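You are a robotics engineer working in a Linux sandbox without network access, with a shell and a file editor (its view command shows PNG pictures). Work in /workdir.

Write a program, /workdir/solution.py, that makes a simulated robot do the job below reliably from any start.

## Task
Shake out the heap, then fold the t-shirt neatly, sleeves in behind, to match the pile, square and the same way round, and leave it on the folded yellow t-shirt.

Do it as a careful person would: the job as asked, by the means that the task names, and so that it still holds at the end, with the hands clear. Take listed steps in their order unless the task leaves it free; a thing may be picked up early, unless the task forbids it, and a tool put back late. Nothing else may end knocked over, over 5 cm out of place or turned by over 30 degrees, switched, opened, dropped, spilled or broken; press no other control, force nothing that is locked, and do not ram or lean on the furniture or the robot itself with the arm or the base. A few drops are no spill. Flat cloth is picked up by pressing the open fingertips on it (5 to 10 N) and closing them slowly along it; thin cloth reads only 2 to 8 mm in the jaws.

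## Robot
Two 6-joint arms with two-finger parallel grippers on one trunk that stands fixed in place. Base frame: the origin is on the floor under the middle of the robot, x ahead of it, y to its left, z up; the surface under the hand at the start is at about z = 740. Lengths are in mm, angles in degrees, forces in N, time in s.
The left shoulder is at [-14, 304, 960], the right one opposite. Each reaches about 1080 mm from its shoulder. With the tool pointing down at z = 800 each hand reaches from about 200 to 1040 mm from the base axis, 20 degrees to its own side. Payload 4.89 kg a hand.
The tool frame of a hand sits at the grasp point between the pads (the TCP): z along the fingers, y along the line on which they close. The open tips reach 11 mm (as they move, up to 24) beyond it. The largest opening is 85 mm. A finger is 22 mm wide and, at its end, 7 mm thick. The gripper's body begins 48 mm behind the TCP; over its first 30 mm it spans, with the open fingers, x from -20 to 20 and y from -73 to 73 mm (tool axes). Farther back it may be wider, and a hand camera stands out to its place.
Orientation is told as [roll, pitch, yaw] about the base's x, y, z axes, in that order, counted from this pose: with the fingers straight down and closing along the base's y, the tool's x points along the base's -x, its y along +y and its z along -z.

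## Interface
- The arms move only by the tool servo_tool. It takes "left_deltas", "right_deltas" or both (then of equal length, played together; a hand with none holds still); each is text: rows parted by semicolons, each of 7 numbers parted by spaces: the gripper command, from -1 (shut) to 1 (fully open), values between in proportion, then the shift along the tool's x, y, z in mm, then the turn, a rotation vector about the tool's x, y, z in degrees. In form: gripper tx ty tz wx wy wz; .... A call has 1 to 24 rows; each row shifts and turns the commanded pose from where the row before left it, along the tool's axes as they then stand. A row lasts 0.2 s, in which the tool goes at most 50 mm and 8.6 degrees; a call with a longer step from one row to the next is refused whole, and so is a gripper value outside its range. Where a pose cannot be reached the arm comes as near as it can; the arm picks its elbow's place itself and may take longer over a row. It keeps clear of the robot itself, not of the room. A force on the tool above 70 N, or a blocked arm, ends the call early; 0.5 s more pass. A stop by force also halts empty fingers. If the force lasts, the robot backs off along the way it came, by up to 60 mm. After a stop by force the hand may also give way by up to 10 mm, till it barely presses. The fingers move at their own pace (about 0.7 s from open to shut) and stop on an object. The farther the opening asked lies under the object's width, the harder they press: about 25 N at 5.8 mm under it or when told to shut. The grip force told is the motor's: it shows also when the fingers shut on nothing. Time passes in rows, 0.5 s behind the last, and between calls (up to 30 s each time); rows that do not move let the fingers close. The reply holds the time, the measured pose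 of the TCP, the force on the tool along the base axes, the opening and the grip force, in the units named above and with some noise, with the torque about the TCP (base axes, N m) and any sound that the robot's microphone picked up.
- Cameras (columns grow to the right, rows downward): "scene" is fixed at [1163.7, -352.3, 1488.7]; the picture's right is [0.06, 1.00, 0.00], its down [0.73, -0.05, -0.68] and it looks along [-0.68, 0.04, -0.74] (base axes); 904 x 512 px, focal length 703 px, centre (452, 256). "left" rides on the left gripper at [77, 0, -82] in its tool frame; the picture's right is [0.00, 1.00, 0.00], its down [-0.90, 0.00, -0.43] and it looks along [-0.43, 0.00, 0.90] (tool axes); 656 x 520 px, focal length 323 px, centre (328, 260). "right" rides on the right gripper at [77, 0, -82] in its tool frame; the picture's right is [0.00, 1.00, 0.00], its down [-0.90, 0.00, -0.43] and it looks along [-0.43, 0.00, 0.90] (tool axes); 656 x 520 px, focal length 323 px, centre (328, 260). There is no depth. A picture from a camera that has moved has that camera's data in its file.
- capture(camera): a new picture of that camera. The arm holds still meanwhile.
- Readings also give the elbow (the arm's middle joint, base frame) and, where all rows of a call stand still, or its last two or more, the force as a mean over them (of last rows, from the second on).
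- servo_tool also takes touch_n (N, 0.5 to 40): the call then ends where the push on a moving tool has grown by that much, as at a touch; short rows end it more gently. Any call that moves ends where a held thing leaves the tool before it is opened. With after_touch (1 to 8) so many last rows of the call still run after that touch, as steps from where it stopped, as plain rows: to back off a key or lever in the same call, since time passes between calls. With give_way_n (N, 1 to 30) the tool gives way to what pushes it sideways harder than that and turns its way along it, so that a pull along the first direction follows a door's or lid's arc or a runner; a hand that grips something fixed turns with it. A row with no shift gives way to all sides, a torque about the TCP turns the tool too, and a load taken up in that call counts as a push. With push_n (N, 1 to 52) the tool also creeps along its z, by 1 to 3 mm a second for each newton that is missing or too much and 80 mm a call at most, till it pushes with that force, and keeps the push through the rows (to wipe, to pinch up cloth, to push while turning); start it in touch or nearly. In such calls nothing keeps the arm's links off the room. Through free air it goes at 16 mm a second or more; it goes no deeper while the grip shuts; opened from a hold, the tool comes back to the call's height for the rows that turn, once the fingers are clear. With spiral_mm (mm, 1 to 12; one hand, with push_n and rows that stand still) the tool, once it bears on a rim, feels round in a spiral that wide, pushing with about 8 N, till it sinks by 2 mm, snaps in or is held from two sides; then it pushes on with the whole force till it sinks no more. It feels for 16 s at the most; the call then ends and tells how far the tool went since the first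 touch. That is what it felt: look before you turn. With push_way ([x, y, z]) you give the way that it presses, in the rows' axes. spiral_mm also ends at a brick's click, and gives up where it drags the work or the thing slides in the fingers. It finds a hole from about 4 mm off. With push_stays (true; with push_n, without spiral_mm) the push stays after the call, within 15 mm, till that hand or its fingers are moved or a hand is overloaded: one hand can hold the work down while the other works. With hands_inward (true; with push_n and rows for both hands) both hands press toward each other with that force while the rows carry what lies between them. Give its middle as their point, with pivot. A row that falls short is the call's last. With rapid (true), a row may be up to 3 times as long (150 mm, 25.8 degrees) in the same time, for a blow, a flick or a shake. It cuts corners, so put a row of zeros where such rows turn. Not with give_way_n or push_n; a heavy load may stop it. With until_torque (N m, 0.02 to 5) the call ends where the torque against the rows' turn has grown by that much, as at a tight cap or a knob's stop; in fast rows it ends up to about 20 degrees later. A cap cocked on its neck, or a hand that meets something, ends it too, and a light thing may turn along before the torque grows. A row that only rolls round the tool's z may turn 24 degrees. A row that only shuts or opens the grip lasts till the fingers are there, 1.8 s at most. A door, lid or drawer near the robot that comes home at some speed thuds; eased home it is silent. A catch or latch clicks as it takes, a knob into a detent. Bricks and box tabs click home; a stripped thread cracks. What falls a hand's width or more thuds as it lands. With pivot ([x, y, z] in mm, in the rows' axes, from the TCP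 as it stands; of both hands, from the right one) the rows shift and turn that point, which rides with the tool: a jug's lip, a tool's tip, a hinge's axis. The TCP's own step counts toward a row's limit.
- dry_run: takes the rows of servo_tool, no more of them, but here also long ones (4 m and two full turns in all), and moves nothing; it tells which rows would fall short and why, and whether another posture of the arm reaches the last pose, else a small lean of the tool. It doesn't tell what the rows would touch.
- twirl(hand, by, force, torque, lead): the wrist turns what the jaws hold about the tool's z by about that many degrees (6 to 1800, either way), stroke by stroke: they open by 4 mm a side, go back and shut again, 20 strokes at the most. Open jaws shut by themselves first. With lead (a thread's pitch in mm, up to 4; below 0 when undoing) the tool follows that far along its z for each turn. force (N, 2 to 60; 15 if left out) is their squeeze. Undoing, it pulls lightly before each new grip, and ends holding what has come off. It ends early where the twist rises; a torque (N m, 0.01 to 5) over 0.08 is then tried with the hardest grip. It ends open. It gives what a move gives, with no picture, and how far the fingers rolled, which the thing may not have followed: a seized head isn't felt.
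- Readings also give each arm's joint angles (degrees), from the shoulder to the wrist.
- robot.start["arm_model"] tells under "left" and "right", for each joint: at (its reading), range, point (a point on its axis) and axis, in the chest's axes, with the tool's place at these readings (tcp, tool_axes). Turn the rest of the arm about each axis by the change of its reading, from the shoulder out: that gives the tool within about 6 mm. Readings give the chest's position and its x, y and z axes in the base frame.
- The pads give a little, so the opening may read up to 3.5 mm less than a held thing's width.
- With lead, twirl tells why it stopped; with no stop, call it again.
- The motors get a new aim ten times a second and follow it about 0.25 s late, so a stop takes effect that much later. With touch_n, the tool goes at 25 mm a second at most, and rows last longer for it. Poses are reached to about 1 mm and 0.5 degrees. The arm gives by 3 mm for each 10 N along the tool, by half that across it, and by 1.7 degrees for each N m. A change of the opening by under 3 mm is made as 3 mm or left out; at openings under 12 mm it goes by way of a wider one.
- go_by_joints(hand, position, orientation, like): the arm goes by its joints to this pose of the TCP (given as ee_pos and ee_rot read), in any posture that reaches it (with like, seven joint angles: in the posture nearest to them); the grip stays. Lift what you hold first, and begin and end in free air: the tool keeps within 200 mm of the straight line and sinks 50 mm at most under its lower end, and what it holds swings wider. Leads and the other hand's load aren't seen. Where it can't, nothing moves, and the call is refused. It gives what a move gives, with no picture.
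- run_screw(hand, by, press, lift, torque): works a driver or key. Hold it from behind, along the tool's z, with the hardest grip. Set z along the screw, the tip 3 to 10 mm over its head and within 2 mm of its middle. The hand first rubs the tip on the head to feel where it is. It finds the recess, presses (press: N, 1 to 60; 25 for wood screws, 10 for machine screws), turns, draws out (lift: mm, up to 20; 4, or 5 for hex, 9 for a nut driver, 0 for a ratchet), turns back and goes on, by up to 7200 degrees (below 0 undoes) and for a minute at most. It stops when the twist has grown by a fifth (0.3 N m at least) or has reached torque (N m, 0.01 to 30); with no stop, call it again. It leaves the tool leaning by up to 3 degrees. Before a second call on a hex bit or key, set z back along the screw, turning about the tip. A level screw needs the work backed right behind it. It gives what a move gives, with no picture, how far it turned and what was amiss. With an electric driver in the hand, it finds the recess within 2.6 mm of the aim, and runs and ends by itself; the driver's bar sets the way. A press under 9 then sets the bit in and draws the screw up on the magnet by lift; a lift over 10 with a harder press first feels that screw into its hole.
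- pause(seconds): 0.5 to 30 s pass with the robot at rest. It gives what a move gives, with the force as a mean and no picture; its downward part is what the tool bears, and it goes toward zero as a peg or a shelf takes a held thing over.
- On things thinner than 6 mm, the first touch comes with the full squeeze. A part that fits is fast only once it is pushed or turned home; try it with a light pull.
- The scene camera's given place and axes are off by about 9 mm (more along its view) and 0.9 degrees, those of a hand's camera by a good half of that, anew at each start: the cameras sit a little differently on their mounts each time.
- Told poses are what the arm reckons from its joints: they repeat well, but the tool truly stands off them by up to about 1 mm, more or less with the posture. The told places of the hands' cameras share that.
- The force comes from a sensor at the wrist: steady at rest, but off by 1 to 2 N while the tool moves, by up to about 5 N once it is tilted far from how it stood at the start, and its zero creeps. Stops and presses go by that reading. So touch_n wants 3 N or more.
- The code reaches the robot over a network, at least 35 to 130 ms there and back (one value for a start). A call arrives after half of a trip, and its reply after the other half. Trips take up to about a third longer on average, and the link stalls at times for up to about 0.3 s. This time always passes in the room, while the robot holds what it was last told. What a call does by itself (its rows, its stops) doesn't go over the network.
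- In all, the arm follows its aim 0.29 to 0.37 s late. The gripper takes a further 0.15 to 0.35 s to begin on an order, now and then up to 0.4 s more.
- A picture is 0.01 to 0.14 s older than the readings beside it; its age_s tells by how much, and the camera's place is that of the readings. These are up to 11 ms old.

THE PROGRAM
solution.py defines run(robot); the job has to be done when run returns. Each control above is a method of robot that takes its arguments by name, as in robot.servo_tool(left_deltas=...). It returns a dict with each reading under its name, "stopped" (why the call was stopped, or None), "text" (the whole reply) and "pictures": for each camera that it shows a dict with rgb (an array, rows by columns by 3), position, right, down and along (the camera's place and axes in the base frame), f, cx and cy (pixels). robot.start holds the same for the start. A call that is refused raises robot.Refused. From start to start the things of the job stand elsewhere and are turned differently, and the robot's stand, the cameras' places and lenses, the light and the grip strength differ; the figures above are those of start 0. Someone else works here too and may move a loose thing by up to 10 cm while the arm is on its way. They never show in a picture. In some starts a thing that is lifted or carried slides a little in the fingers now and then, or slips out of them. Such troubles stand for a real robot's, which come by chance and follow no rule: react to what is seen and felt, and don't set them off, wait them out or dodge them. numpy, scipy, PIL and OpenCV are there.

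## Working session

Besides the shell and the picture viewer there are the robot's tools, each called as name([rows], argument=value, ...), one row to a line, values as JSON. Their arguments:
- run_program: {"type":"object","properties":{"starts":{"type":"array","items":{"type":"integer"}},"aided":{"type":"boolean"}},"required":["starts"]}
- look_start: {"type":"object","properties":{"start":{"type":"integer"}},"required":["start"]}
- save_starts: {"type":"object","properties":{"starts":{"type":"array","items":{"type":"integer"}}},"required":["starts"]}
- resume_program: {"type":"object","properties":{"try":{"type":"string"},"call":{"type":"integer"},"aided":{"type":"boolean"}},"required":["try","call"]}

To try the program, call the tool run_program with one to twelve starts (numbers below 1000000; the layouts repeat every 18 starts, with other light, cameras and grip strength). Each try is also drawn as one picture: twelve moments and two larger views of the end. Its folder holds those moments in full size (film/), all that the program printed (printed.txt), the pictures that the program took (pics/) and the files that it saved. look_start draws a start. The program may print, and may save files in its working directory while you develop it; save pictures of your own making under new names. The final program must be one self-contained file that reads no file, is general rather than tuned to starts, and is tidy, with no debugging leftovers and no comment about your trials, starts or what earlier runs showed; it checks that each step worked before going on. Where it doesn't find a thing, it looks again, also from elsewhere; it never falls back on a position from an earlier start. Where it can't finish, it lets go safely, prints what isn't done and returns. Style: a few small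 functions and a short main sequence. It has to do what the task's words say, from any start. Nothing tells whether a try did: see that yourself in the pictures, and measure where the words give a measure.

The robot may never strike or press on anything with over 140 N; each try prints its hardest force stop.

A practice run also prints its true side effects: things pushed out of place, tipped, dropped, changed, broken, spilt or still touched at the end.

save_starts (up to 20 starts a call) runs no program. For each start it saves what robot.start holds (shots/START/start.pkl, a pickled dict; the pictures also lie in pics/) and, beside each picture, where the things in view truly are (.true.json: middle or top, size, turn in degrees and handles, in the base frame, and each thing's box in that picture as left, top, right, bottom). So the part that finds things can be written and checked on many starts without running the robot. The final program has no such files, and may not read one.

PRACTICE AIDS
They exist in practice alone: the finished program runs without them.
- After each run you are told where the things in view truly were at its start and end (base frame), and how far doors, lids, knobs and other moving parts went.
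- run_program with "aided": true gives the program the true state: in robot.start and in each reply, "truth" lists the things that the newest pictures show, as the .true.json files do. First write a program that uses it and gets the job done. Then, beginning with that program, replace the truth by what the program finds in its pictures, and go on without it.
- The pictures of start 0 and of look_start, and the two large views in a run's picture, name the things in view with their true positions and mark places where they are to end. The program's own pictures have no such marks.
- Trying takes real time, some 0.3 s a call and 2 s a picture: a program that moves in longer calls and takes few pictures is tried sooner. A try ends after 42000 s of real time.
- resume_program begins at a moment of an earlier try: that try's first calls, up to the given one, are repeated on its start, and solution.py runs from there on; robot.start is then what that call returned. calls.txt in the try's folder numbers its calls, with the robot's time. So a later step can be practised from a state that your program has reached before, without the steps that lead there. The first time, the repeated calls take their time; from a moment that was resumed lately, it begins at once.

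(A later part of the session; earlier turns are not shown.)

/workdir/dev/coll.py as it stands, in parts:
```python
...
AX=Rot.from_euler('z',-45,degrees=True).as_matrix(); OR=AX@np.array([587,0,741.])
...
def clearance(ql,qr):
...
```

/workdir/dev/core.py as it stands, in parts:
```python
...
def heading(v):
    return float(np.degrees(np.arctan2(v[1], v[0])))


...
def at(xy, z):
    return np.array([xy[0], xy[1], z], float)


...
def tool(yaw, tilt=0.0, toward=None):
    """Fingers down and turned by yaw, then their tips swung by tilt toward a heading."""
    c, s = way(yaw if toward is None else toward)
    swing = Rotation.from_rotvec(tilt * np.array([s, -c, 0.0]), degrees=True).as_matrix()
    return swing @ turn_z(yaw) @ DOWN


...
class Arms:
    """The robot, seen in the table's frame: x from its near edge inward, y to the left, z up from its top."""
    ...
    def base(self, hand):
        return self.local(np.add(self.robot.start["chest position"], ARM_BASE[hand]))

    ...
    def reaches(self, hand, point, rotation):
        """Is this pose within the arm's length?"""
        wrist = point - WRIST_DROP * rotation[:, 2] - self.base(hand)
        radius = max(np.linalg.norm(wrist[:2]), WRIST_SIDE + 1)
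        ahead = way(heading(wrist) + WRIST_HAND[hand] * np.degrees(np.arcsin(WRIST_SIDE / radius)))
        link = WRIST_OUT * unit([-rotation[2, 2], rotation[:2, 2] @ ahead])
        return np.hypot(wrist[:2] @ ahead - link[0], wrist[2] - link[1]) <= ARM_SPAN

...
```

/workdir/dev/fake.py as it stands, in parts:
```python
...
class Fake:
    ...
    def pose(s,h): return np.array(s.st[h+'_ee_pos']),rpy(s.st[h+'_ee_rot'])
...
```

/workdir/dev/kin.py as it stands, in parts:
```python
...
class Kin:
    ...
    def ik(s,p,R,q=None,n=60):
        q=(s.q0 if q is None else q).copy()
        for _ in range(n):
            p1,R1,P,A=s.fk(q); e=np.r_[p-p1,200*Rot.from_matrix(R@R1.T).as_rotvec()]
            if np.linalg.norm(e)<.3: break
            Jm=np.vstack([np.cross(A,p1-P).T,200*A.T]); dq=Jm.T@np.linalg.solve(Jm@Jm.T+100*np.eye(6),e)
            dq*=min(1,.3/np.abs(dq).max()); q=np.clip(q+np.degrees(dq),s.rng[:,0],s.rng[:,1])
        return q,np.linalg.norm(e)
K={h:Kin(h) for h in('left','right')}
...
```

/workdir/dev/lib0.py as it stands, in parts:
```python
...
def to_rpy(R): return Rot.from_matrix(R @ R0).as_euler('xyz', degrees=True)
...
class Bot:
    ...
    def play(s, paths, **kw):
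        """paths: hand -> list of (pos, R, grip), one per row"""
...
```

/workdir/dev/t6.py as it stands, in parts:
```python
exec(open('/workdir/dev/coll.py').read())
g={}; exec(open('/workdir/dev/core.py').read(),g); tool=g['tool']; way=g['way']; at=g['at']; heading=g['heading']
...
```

```bash
cd /workdir; cat dev/fake.py dev/coll.py dev/kin.py; cat dev/keys_out.py | head -30; cat dev/big.py dev/mk.py dev/fit.py dev/m.py
```

```text
"""Kinematic stand-in for the robot: checks rows and reach, replays a fixed picture."""
import sys; exec(open('/workdir/dev/kin.py').read())
class Fake:
    class Refused(Exception): pass
    def __init__(s, start=0):
        s.start=pickle.load(open(f'/workdir/shots/{start}/start.pkl','rb')); s.st=dict(s.start)
        s.q={h:np.array(s.start[h+'_joint angles'])[J] for h in K}; s.painter=None
    def pose(s,h): return np.array(s.st[h+'_ee_pos']),rpy(s.st[h+'_ee_rot'])
    def servo_tool(s,**kw):
        n=0; stopped=None
        for h in K:
            if h+'_deltas' not in kw: continue
            rows=[np.array(r.split(),float) for r in kw[h+'_deltas'].split(';')]; n=len(rows); assert n<=24
            p,R=s.pose(h); m=3 if kw.get('rapid') else 1; worst=0
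            for r in rows:
                assert np.linalg.norm(r[1:4])<=50*m and np.linalg.norm(r[4:])<=8.6*m and abs(r[0])<=1,r
                p=p+R@r[1:4]; R=R@Rot.from_rotvec(r[4:],degrees=True).as_matrix(); s.q[h],e=K[h].ik(p,R,s.q[h]); 
                if e>3 or s.q[h][2]<8 or s.q[h][2]>152: print('  !! REACH',h,to_uv(p)[[1,0,2]]-[587,0,741],s.q[h],'err %.0f'%e)
            s.st[h+'_ee_pos']=list(p); s.st[h+'_ee_rot']=list(to_rpy(R)); s.st[h+'_grip_width']=max(3,(r[0]+1)*42.5); s.st[h+'_joint angles']=list(np.insert(s.q[h],2,0))
        s.st['clock']+=n*.2+.6
        return dict(s.st,stopped=stopped,pictures={})
    def dry_run(s,**kw): return dict(text='every row is in reach',stopped=None)
    def pause(s,seconds): return dict(s.st,stopped=None,pictures={})
    def capture(s,camera):
        pic=dict(s.start['pictures'][camera])
        if camera!='scene':
            p,R=s.pose(camera); pic.update(position=p+R@[77,0,-82],right=R@[0,1,0],down=R@[-.903,0,-.43],along=R@[-.43,0,.903])
            c,r=np.meshgrid(np.arange(656.),np.arange(520.)); d=pic['along']+(c[...,None]-328)/323*pic['right']+(r[...,None]-260)/323*pic['down']
            P=to_uv(pic['position']+d*((745-pic['position'][2])/np.minimum(d[...,2:],-1e-3))); x,y=P[...,1]-587,P[...,0]
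            im=np.full((520,656,3),200,np.uint8); im[(abs(x-220)<115)&(abs(y-390)<95)]=(200,160,70); im[np.hypot((x-200)/1.3,y)<90]=(200,160,70); pic['rgb']=im
        B=lambda x,y:list(uv(y,x+587,741))
        s.st['truth']=[dict(name='printed',own_corners=[B(90,20),B(300,-20),B(100,-30),B(310,30)],neck=B(200,90),lies_open=.5,top_z=760)]
        return dict(truth=s.st['truth'],text='',stopped=None,pictures={camera:pic})
if __name__=='__main__':
    import os; os.makedirs('/tmp/fk',exist_ok=True); os.chdir('/tmp/fk'); g={}; exec(open('/workdir/solution.py').read(),g)
    for st in sys.argv[1:]: g['run'](Fake(int(st)))
exec(open('/workdir/dev/kin.py').read())
AX=Rot.from_euler('z',-45,degrees=True).as_matrix(); OR=AX@np.array([587,0,741.])
def segd(a,b,c,d):
    s=np.linspace(0,1,12)[:,None]; P=a+(b-a)*s; v=d-c; t=np.clip((P-c)@v/max(v@v,1e-9),0,1)[:,None]; return np.linalg.norm(P-c-t*v,axis=1).min()
def caps(h,q):
    p,R,P,A=K[h].fk(q); e=P[2]-A[1]*(A[1]@(P[2]-P[3]))
    cam=p+R@[77,0,-92]
    return [(P[0],P[1]),(P[1],P[2]),(P[2],e),(e,P[3]),(P[3],P[4]),(P[4],P[5]),(P[5],p-R[:,2]*110),(p-R[:,2]*110,p),(p-R[:,2]*70+R[:,1]*45,p-R[:,2]*70-R[:,1]*45),(cam,cam)]
NAMES='shoulder upper elbow fore w1 w2 w3 fingers knuckles cam'.split()
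def dists(ql,qr):
    L,Rr=caps('left',ql),caps('right',qr); return np.array([[segd(*a,*b) for b in Rr] for a in L[2:]])
CV=np.load('/workdir/dev/coll.npy')
def clearance(ql,qr):
    c=caps('left',ql); LP=np.array([c[3][0]*.3+c[3][1]*.7,c[4][0],c[5][0],c[6][0],c[6][1],c[8][0],c[8][1],c[7][1],c[9][0]])
    p,R,P,A=K['right'].fk(qr); u=(P[2]-P[1])/np.linalg.norm(P[2]-P[1]); loc=(LP-P[1])@np.array([u,A[1],np.cross(u,A[1])]).T; v=CV; rl=v[:9]
    d=[(np.linalg.norm(loc-v[9+4*k:12+4*k],axis=1)-v[12+4*k]-rl).min() for k in range(3)]
    t=np.clip(loc[:,0],0,425); d.append((np.sqrt((loc[:,0]-t)**2+(loc[:,1]-v[21])**2+loc[:,2]**2)-v[22]-rl).min())
    r=np.array([70,65,65,50,50,50,45,15,30,30.]); R=caps('right',qr)
    d.append(min(segd(*c[i],*R[j])-r[i]-r[j] for i in range(4,10) for j in range(3,10)))
    return min(d)
import pickle, numpy as np
from scipy.spatial.transform import Rotation as Rot
exec(open('/workdir/dev/lib0.py').read())
ST=pickle.load(open('/workdir/shots/0/start.pkl','rb'))
J=[0,1,3,4,5,6]
def rotm(a,t):
    K=np.array([[0,-a[2],a[1]],[a[2],0,-a[0]],[-a[1],a[0],0]]); return np.eye(3)+np.sin(t)*K+(1-np.cos(t))*K@K
class Kin:
    def __init__(s,h):
        m=ST['arm_model'][h]; c=np.array([0,0,960.])
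        s.q0=np.array(m['at'])[J]; s.rng=np.array(m['range'])[J]; s.pt=np.array(m['point'])[J]+c; s.ax=np.array(m['axis'])[J]
        s.tcp=np.array(m['tcp'])+c; s.R=np.array(m['tool_axes']).T
    def fk(s,q):
        R=np.eye(3); t=np.zeros(3); P=[];A=[]
        for i in range(6):
            P.append(R@s.pt[i]+t); A.append(R@s.ax[i]); r=rotm(s.ax[i],np.radians(q[i]-s.q0[i]))
            t=R@(s.pt[i]-r@s.pt[i])+t; R=R@r
        return R@s.tcp+t,R@s.R,np.array(P),np.array(A)
    def ik(s,p,R,q=None,n=60):
        q=(s.q0 if q is None else q).copy()
        for _ in range(n):
            p1,R1,P,A=s.fk(q); e=np.r_[p-p1,200*Rot.from_matrix(R@R1.T).as_rotvec()]
            if np.linalg.norm(e)<.3: break
            Jm=np.vstack([np.cross(A,p1-P).T,200*A.T]); dq=Jm.T@np.linalg.solve(Jm@Jm.T+100*np.eye(6),e)
            dq*=min(1,.3/np.abs(dq).max()); q=np.clip(q+np.degrees(dq),s.rng[:,0],s.rng[:,1])
        return q,np.linalg.norm(e)
K={h:Kin(h) for h in('left','right')}
def ray(p,c,r): 
    d=np.asarray(p['along'])+(c-p['cx'])/p['f']*np.asarray(p['right'])+(r-p['cy'])/p['f']*np.asarray(p['down']); return np.asarray(p['position']),d
def hit(p,c,r,z): o,d=ray(p,c,r); return o+d*(z-o[2])/d[2]
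if False:
    p=ST['pictures']['scene']
    for c,r in[(330,187),(400,135)]: print('wall',to_uv(hit(p,c,r,0)))
    for c,r in[(0,275),(225,148),(265,152),(795,512)]: print('table',to_uv(hit(p,c,r,740)))
    for z in (745,800,900,1100,1300,1400,1450):
      for tilt in (0,30,45,60,75,90,110):
        out=[]
        for u in (-250,-150,0,150,300):
            best=0;q=None
            for v in range(400,1000,10):
                P=uv(u,v,z); yaw=np.degrees(np.arctan2(P[1]-420,P[0]-60))
                q,e=K['left'].ik(P,down(yaw,tilt),q)
                if e<1 and q[2]>12: best=v
                elif best: break
            out.append(best)
        print(z,tilt,out)
KEYS = {(1164, -352): 0, (1032, -130): 1, (741, 300): 2, (1006, -540): 3, (1053, -514): 4, (789, 331): 5, (1158, -554): 6, (931, 207): 7, (836, -784): 8, (725, -909): 9, (1143, -616): 10, (1272, -522): 11, (1213, -544): 12, (1180, -9): 13, (1224, -219): 14, (962, 271): 15, (1060, -595): 16, (1493, -104): 17}
#!/usr/bin/env python3
# big.py out cols scale pkl... : ortho pictures with a 50 mm grid (x up, y left)
import sys, pickle, numpy as np, cv2
exec(open('/workdir/dev/core.py').read())
def load(f):
    d=pickle.load(open(f,'rb')); return View(*d['view']), d
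def ortho(v,s=1.0,xr=(-30,600),yr=(-360,260),z=4,grid=True):
    X,Y=np.meshgrid(np.arange(xr[1],xr[0],-1/s),np.arange(yr[1],yr[0],-1/s),indexing='ij')
    px=v.project(np.dstack([X,Y,np.full(X.shape,z)])).astype(np.float32); im=cv2.remap(v.rgb,px[...,0],px[...,1],cv2.INTER_CUBIC)[...,::-1].copy()
    if grid:
        for x in range(-1000,1000,50):
            for y in range(-1000,1000,50):
                c=(int((yr[1]-y)*s),int((xr[1]-x)*s)); cv2.circle(im,c,1,(255,0,0),-1)
            if x%100==0:
                cv2.putText(im,str(x),(0,int((xr[1]-x)*s)),0,.35,(200,0,0),1); cv2.putText(im,str(x),(int((yr[1]-x)*s),im.shape[0]-3),0,.35,(200,0,0),1)
    return im
def tile(ims,cols):
    H=max(i.shape[0] for i in ims); ims=[np.pad(i,((0,H-i.shape[0]),(0,0),(0,0))) for i in ims]
    rows=[np.hstack(ims[i:i+cols]) for i in range(0,len(ims),cols)]; W=max(r.shape[1] for r in rows)
    return np.vstack([np.pad(r,((0,0),(0,W-r.shape[1]),(0,0))) for r in rows])
def label(im,f):
    lab=f.split('/'); lab=lab[-2].replace('_start',':')+' '+lab[-1][1:-4]
    cv2.putText(im,lab,(3,12),0,.4,(0,0,0),3); cv2.putText(im,lab,(3,12),0,.4,(255,255,255),1); return im
if __name__=='__main__':
    cv2.imwrite(sys.argv[1],tile([label(ortho(load(f)[0],float(sys.argv[3])),f) for f in sys.argv[4:]],int(sys.argv[2])))
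#!/usr/bin/env python3
# montage of map pictures: out cols scale files  (crop to work area)
import sys, cv2, numpy as np
out,cols,sc=sys.argv[1],int(sys.argv[2]),float(sys.argv[3]); ims=[]
for f in sys.argv[4:]:
    im=cv2.imread(f)[35:400,205:535]; im=cv2.resize(im,None,fx=sc,fy=sc,interpolation=cv2.INTER_AREA if sc<1 else cv2.INTER_CUBIC)
    lab=f.split('/'); lab=lab[-2].replace('_start',':')+' '+lab[-1][1:-4]
    cv2.putText(im,lab,(3,12),0,.4,(0,0,0),3); cv2.putText(im,lab,(3,12),0,.4,(255,255,255),1); ims.append(im)
rows=[np.hstack(ims[i:i+cols]) for i in range(0,len(ims),cols)]; W=max(r.shape[1] for r in rows)
cv2.imwrite(out,np.vstack([np.pad(r,((0,0),(0,W-r.shape[1]),(0,0))) for r in rows]))
#!/usr/bin/env python3
# fit.py out cols scale pkl...
__name__='x'; exec(open('/workdir/dev/big.py').read()); exec(open('/workdir/dev/shirt.py').read())
import time
ims=[]; s=float(sys.argv[3])
for f in sys.argv[4:]:
    v,d=load(f); cloth,pr=cloth_map(v); m=blobs(cloth&(MAP_POINTS[...,1]<270)&(MAP_POINTS[...,0]<700),3000)[0]
    t=time.process_time(); S=Shirt(m,pr); t=time.process_time()-t
    im=ortho(v,s,grid=False); px=lambda p:(np.stack([260-p[...,1],600-p[...,0]],-1)*s).round().astype(np.int32)
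    gap,par=S.misfit(S.pose)
    for p,g,q in zip(px(S.place(CUT_POINTS)),gap,par): cv2.circle(im,tuple(map(int,p)),1,(0,160,0) if q and abs(g)<11 else (0,0,255),-1)
    txt='h%.1f s%.1f/%.1f sh%.1f n%.1f m%.0f A%.0f %s'%(S.shows('hem'),S.shows('side',below=100),S.shows('side'),S.shows('shoulder'),S.shows('neck'),S.merit(S.pose),m.sum()*4/1000,'UP' if S.front_up else '')
    cv2.putText(im,txt,(3,26),0,.38,(0,0,0),3); cv2.putText(im,txt,(3,26),0,.38,(255,255,255),1); ims.append(label(im,f))
print('cpu',t); cv2.imwrite(sys.argv[1],tile(ims,int(sys.argv[2])))
#!/usr/bin/env python3
# usage: m.py out cols height files...
import sys, cv2, numpy as np, os
out,cols,h=sys.argv[1],int(sys.argv[2]),int(sys.argv[3]); ims=[]
for f in sys.argv[4:]:
    im=cv2.imread(f); im=cv2.resize(im,(int(im.shape[1]*h/im.shape[0]),h),interpolation=cv2.INTER_AREA)
    lab=f.split('/'); lab=(lab[1][:3]+' ' if lab[0]=='runs' else '')+lab[-1][:-4]
    cv2.putText(im,lab,(3,14),0,.5,(0,0,0),3); cv2.putText(im,lab,(3,14),0,.5,(255,255,255),1); ims.append(im)
rows=[np.hstack(ims[i:i+cols]) for i in range(0,len(ims),cols)]; W=max(r.shape[1] for r in rows)
cv2.imwrite(out,np.vstack([np.pad(r,((0,0),(0,W-r.shape[1]),(0,0))) for r in rows]))
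```

```bash
cd /workdir; ls runs; ls runs/010_start7 runs/010_start0; cat shots/0/pics/*.true.json 2>/dev/null | head -80; ls shots/0 shots/0/pics; nproc; free -g
```

```text
002_start17
003_start17
004_start0
004_start1
004_start2
004_start4
005_start0
006_start4
007_start0
007_start1
007_start11
007_start13
007_start2
007_start3
007_start4
007_start5
008_start0
009_start0
009_start1
009_start10
009_start11
009_start2
009_start3
009_start4
009_start5
009_start6
009_start7
009_start8
009_start9
010_start0
010_start1
010_start10
010_start11
010_start2
010_start3
010_start4
010_start5
010_start6
010_start7
010_start8
010_start9
011_start0
011_start1
runs/010_start0:
calls.txt
film
film.png
k002_01_survey.pkl
k002_01_survey.png
k004_02_pick.pkl
k004_02_pick.png
k024_03_tail.pkl
k024_03_tail.png
k029_04_pick.pkl
k029_04_pick.png
k047_05_tail.pkl
k047_05_tail.png
k070_06_diag.pkl
k070_06_diag.png
k070_07_sleeves.pkl
k070_07_sleeves.png
k090_08_sleeves.pkl
k090_08_sleeves.png
k122_09_tee.pkl
k122_09_tee.png
k122_10_hem.pkl
k122_10_hem.png
k136_11_hem.pkl
k136_11_hem.png
k167_12_flat.pkl
k167_12_flat.png
k169_13_close.pkl
k169_13_close.png
log.txt
pics
printed.txt
solution.py

runs/010_start7:
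calls.txt
film
film.png
k002_01_survey.pkl
k002_01_survey.png
k004_02_pick.pkl
k004_02_pick.png
k020_03_tail.pkl
k020_03_tail.png
k047_04_diag.pkl
k047_04_diag.png
k047_05_shoulders.pkl
k047_05_shoulders.png
k059_06_shoulders.pkl
k059_06_shoulders.png
k086_07_flat.pkl
k086_07_flat.png
k086_08_shoulders.pkl
k086_08_shoulders.png
k100_09_shoulders.pkl
k100_09_shoulders.png
k129_10_flat2.pkl
k129_10_flat2.png
k130_11_close.pkl
k130_11_close.png
log.txt
pics
printed.txt
solution.py
{"time_s": 0.0, "things": [{"name": "yellow pile", "top": [809.0, -281.0, 791.0], "size": [200.0, 200.0], "yaw": -128.0}, {"name": "yellow printed t-shirt", "centre": [572.0, -533.0, 770.0], "corners": [[516.0, -453.0, 743.0], [518.0, -605.0, 749.0], [647.0, -611.0, 751.0], [624.0, -424.0, 748.0]], "top_z": 838.0, "own_corners": [[627.0, -577.0, 742.0], [584.0, -543.0, 741.0], [618.0, -435.0, 741.0], [561.0, -629.0, 741.0]], "lies_open": 0.2, "neck": [529.0, -453.0, 744.0], "box": [0, 140, 56, 246]}, {"name": "folded yellow t-shirt", "centre": [802.0, -282.0, 780.0], "size": [189.0, 229.0, 21.0], "yaw": -127.0, "tilt": 0, "foot_top_z": [770.0, 791.0], "box": [97, 268, 261, 411]}]}{"time_s": 0.0, "things": [{"name": "yellow pile", "top": [809.0, -281.0, 791.0], "size": [200.0, 200.0], "yaw": -128.0}, {"name": "yellow printed t-shirt", "centre": [572.0, -533.0, 770.0], "corners": [[516.0, -453.0, 743.0], [518.0, -605.0, 749.0], [647.0, -611.0, 751.0], [624.0, -424.0, 748.0]], "top_z": 838.0, "own_corners": [[627.0, -577.0, 742.0], [584.0, -543.0, 741.0], [618.0, -435.0, 741.0], [561.0, -629.0, 741.0]], "lies_open": 0.2, "neck": [529.0, -453.0, 744.0], "box": [289, 225, 469, 341]}, {"name": "folded yellow t-shirt", "centre": [802.0, -282.0, 780.0], "size": [189.0, 229.0, 21.0], "yaw": -127.0, "tilt":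 0, "foot_top_z": [770.0, 791.0], "box": [448, 352, 624, 472]}]}{"time_s": 0.0, "things": [{"name": "yellow pile", "top": [809.0, -281.0, 791.0], "size": [200.0, 200.0], "yaw": -128.0}, {"name": "yellow printed t-shirt", "centre": [572.0, -533.0, 770.0], "corners": [[516.0, -453.0, 743.0], [518.0, -605.0, 749.0], [647.0, -611.0, 751.0], [624.0, -424.0, 748.0]], "top_z": 838.0, "own_corners": [[627.0, -577.0, 742.0], [584.0, -543.0, 741.0], [618.0, -435.0, 741.0], [561.0, -629.0, 741.0]], "lies_open": 0.2, "neck": [529.0, -453.0, 744.0], "box": [199, 243, 379, 369]}, {"name": "folded yellow t-shirt", "centre": [802.0, -282.0, 780.0], "size": [189.0, 229.0, 21.0], "yaw": -127.0, "tilt": 0, "foot_top_z": [770.0, 791.0], "box": [380, 354, 602, 512]}]}shots/0:
pics
start.pkl

shots/0/pics:
000_left.json
000_left.png
000_left.true.json
000_right.json
000_right.png
000_right.true.json
000_scene.json
000_scene.png
000_scene.true.json
2
               total        used        free      shared  buff/cache   available
Mem:               3           0           3           0           0           3
Swap:              0           0           0
```

View /workdir/start0/pics/000_scene.png

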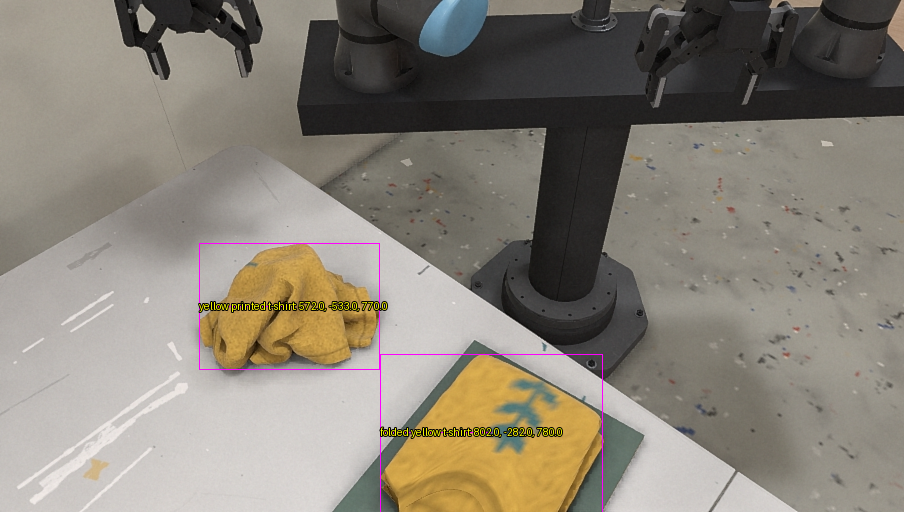

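View /workdir/dev/m0.png

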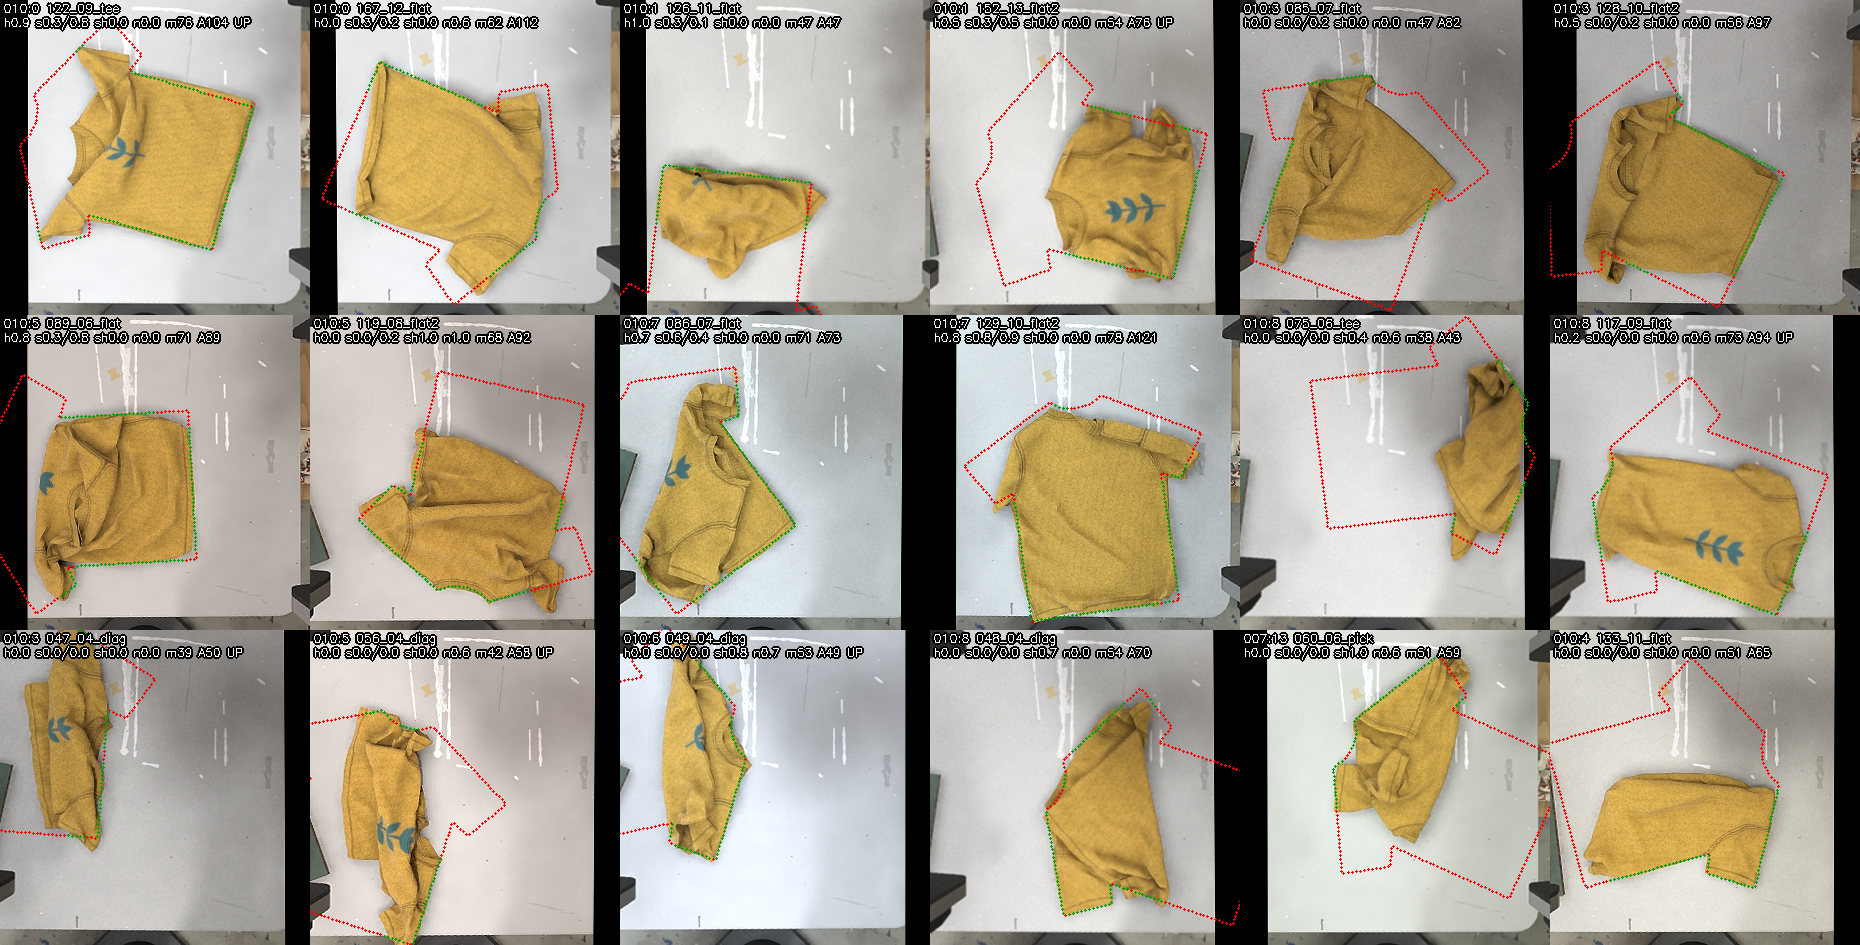

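```bash
cd /workdir; python3 - <<'E'
s=open('dev/fake.py').read()
a=s.index("    def servo_tool"); b=s.index("    def pause")
new='''    def play(s,kw,loud):
        rows={h:[np.array(r.split(),float) for r in kw[h+'_deltas'].split(';')] for h in K if h+'_deltas' in kw}
        P={h:s.pose(h) for h in K}; q=dict(s.q); n=len(next(iter(rows.values()))); assert n<=24 and all(len(r)==n for r in rows.values()); m=3 if kw.get('rapid') else 1; bad=None
        T=lambda p:np.round((p-OR)@AX)
        for i in range(n):
            for h in rows:
                r=rows[h][i]; p,R=P[h]
                if loud: assert np.linalg.norm(r[1:4])<=50*m and np.linalg.norm(r[4:])<=8.6*m and abs(r[0])<=1,r
                p=p+R@r[1:4]; R=R@Rot.from_rotvec(r[4:],degrees=True).as_matrix(); P[h]=p,R; q[h],e=K[h].ik(p,R,q[h])
                if e>3 or q[h][2]<8 or q[h][2]>152: bad=bad or 'REACH %s %s %s err %.0f'%(h,T(p),np.round(q[h]),e)
            c=clearance(q['left'],q['right'])
            if c<(15 if loud else 0): bad=bad or 'CLEAR %.0f L%s R%s'%(c,T(P['left'][0]),T(P['right'][0]))
        if bad and loud: print('  !!',bad)
        return rows,P,q,n,bad
    def servo_tool(s,**kw):
        rows,P,s.q,n,bad=s.play(kw,True)
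        for h in rows:
            p,R=P[h]; s.st[h+'_ee_pos']=list(p); s.st[h+'_ee_rot']=list(to_rpy(R)); s.st[h+'_grip_width']=max(3,(rows[h][-1][0]+1)*42.5); s.st[h+'_joint angles']=list(np.insert(s.q[h],2,0))
        s.st['clock']+=n*.2+.6
        return dict(s.st,stopped=None,pictures={},text='')
    def dry_run(s,**kw):
        bad=s.play(kw,False)[-1]; return dict(text='rows fall short: '+bad if bad else 'every row is in reach',stopped=None)
'''
s=s[:a]+new+s[b:]
s=s.replace("exec(open('/workdir/dev/kin.py').read())","exec(open('/workdir/dev/coll.py').read())")
open('dev/fake.py','w').write(s)
E
cat > dev/t7.py <<'E'
__name__='x'
exec(open('/workdir/dev/fake.py').read())
g={}; exec(open('/workdir/dev/core.py').read(),g); globals().update({k:g[k] for k in 'Arms tool at way heading turn_z wrap unit'.split()})
a=Arms(Fake(0)); a.axes=AX; a.origin=OR
for tilt in (45,54,62,75):
    print(tilt,[(y,max([x for x in range(-100,300,5) if a.reaches('left',at((x,y),20),tool(heading(np.array([x,y])-a.base('left')[:2])-np.interp(y,(-150,0,150),(32,28,15)),tilt))]+[-999])) for y in range(-250,451,50)])
for tilt in (45,54,62,75):
    print(tilt,[(y,max([x for x in range(-100,300,5) if a.reaches('left',at((x,y),20),tool(heading(np.array([x,y])-a.base('left')[:2]),tilt))]+[-999])) for y in range(-250,451,50)])
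E
python3 dev/t7.py; cat runs/010_start7/calls.txt | tail -8 | cut -c1-150; cat runs/010_start7/log.txt | cut -c1-220 | tail -30; python3 dev/big.py dev/v.png 1 1.4 runs/010_start7/k130_11_close.pkl
```

```text
45 [(-250, -5), (-200, 30), (-150, 55), (-100, 85), (-50, 110), (0, 130), (50, 150), (100, 165), (150, 180), (200, 185), (250, 190), (300, 195), (350, 195), (400, 195), (450, 190)]
54 [(-250, 0), (-200, 35), (-150, 60), (-100, 90), (-50, 115), (0, 135), (50, 155), (100, 170), (150, 185), (200, 195), (250, 200), (300, 200), (350, 205), (400, 200), (450, 195)]
62 [(-250, -5), (-200, 30), (-150, 60), (-100, 85), (-50, 110), (0, 130), (50, 150), (100, 170), (150, 185), (200, 190), (250, 195), (300, 200), (350, 200), (400, 200), (450, 195)]
75 [(-250, -35), (-200, 0), (-150, 30), (-100, 60), (-50, 85), (0, 105), (50, 130), (100, 150), (150, 165), (200, 175), (250, 180), (300, 180), (350, 180), (400, 180), (450, 175)]
45 [(-250, 15), (-200, 50), (-150, 75), (-100, 100), (-50, 125), (0, 140), (50, 160), (100, 170), (150, 180), (200, 190), (250, 195), (300, 200), (350, 200), (400, 195), (450, 195)]
54 [(-250, 25), (-200, 55), (-150, 85), (-100, 110), (-50, 130), (0, 150), (50, 165), (100, 180), (150, 190), (200, 195), (250, 205), (300, 205), (350, 205), (400, 205), (450, 200)]
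62 [(-250, 25), (-200, 55), (-150, 85), (-100, 110), (-50, 130), (0, 150), (50, 165), (100, 180), (150, 190), (200, 195), (250, 200), (300, 205), (350, 205), (400, 205), (450, 200)]
75 [(-250, 5), (-200, 35), (-150, 65), (-100, 90), (-50, 115), (0, 130), (50, 150), (100, 160), (150, 170), (200, 180), (250, 185), (300, 190), (350, 190), (400, 185), (450, 185)]
62 119.5 s dry_run
63 123.2 s servo_tool
64 125.8 s servo_tool
65 126.9 s servo_tool
66 129.1 s servo_tool
67 129.1 s capture
68 130.5 s servo_tool
69 130.6 s capture
   #26 servo_tool rows 1 took 2.7   
pinched        #26 t=53.5 wall=763 | l [-131.  199.  260.] F[-0.3 -1.6  0.3] w85.2 | r [209.  52.  30.] F[-0.4  0.8  5.5] w4.3
dragged        #30 t=59.4 wall=836 | l [-130.  199.  261.] F[-0.5 -1.1  0. ] w85.2 | r [319.  13. 480.] F[-0.4  0.2 -0.1] w84.7
      TRUE hem [[191.0, 103.0, 1.0], [2.0, 117.0, 1.0]] slv [[-9.0, 65.0, 3.0], [428.0, 83.0, 7.0]] neck [211.0, -2.0, 1.0] open 0.38 top 38 
   #33 servo_tool rows 5 took 1.5 STOP stopped in row 4 (left hand): the force on the tool changed by as much as was asked; the commanded pose now lies on the row's line, as far along as the tool got stopped in row 4 (le
   #34 servo_tool rows 5 took 1.6 STOP stopped in row 5 (right hand): the force on the tool changed by as much as was asked; the commanded pose now lies on the row's line, as far along as the tool got stopped in row 5 (r
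touch          #34 t=64.9 wall=894 | l [104.  57.  31.] F[-0.6 -1.6  1.9] w45.1 | r [315.  44.  23.] F[-0.2 -0.2  2.3] w45.1
   #35 servo_tool rows 1 took 5.7   
pinched        #35 t=70.6 wall=1028 | l [105.  58.  32.] F[-0.6 -0.8  4.1] w7.9 | r [315.  45.  25.] F[0.6 0.2 6.3] w6.5
taut 265       #38 t=76.7 wall=1147 | l [ 92. -14. 440.] F[ 0.4 -2.5  0. ] w7.7 | r [356. -70. 440.] F[-1.5  0.1 -0.8] w4.1
      TRUE hem [[201.0, -18.0, 156.0], [45.0, 8.0, 281.0]] slv [[68.0, -11.0, 283.0], [397.0, -101.0, 334.0]] neck [289.0, -95.0, 353.0] open 0.2 top 445 
laid           #41 t=81.7 wall=1233 | l [136. 165.  38.] F[ 0.4 -2.   2. ] w7.2 | r [393. 110.  37.] F[-1.3 -0.3  1. ] w4.1
flat           #45 t=86.5 wall=1270 | l [-130.  198.  260.] F[-0.5 -1.6  0.3] w85.2 | r [319.  13. 478.] F[ 0.1 -0.5 -0.2] w84.7
      TRUE hem [[184.0, -94.0, 3.0], [27.0, 98.0, 11.0]] slv [[69.0, 55.0, 19.0], [445.0, 37.0, 21.0]] neck [315.0, 26.0, 10.0] open 0.51 top 38 
   #47 servo_tool rows 5 took 1.7 STOP stopped in row 5 (right hand): the force on the tool changed by as much as was asked; the commanded pose now lies on the row's line, as far along as the tool got stopped in row 5 (r
touch          #47 t=91.3 wall=1282 | l [-130.  198.  260.] F[-0.1 -1.3  0.4] w85.2 | r [220. -34.  23.] F[-0.8 -0.3  2.2] w45.1
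   #48 servo_tool rows 1 took 2.9   
pinched        #48 t=94.2 wall=1315 | l [-130.  198.  260.] F[-0.2 -1.5  0.7] w85.2 | r [220. -33.  26.] F[-1.8 -0.6  7.3] w3.6
dragged        #52 t=100.1 wall=1367 | l [-130.  200.  260.] F[-0.4 -1.1  0.9] w85.2 | r [ 319. -113.  480.] F[-0.4  0.6 -0.7] w85.2
      TRUE hem [[66.0, -85.0, 1.0], [-3.0, 153.0, 12.0]] slv [[13.0, 98.0, 18.0], [308.0, -98.0, 18.0]] neck [189.0, -39.0, 8.0] open 0.46 top 37 
   #55 servo_tool rows 5 took 1.6 STOP stopped in row 5 (left hand): the force on the tool changed by as much as was asked; the commanded pose now lies on the row's line, as far along as the tool got stopped in row 5 (le
   #56 servo_tool rows 5 took 1.6 STOP stopped in row 5 (right hand): the force on the tool changed by as much as was asked; the commanded pose now lies on the row's line, as far along as the tool got stopped in row 5 (r
touch          #56 t=105.5 wall=1404 | l [ 68. -52.  27.] F[-0.5 -1.9  1.5] w45.1 | r [299. -75.  25.] F[-0.8 -1.   2.8] w45.1
   #57 servo_tool rows 1 took 5.7   
pinched        #57 t=111.2 wall=1516 | l [ 68. -53.  28.] F[-0.8 -1.3  3.9] w3.6 | r [298. -75.  27.] F[-0.1 -0.6  6.4] w6.7
taut 266       #60 t=117.6 wall=1598 | l [101.  45. 440.] F[ 0.1 -2.1  0.3] w3.6 | r [366. -13. 440.] F[-0.6  0.4 -0.4] w6.0
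      TRUE hem [[122.0, 30.0, 409.0], [52.0, 23.0, 172.0]] slv [[244.0, 5.0, 0.0], [375.0, -18.0, 443.0]] neck [397.0, 1.0, 189.0] open 0.12 top 443 
laid           #63 t=123.2 wall=1658 | l [  50. -183.   37.] F[-0.9 -2.5 -0.5] w3.6 | r [ 308. -238.   37.] F[-0.1  0.1 -0.3] w6.0
flat2          #67 t=129.1 wall=1671 | l [-127.  201.  260.] F[-0.5 -2.2 -0.3] w85.2 | r [ 321. -112.  480.] F[ 0.1 -0.1 -0.1] w85.2
      TRUE hem [[40.0, -214.0, 1.0], [-12.0, 43.0, 7.0]] slv [[247.0, 62.0, 0.0], [316.0, -261.0, 30.0]] neck [396.0, -28.0, 14.0] open 0.82 top 30 
```

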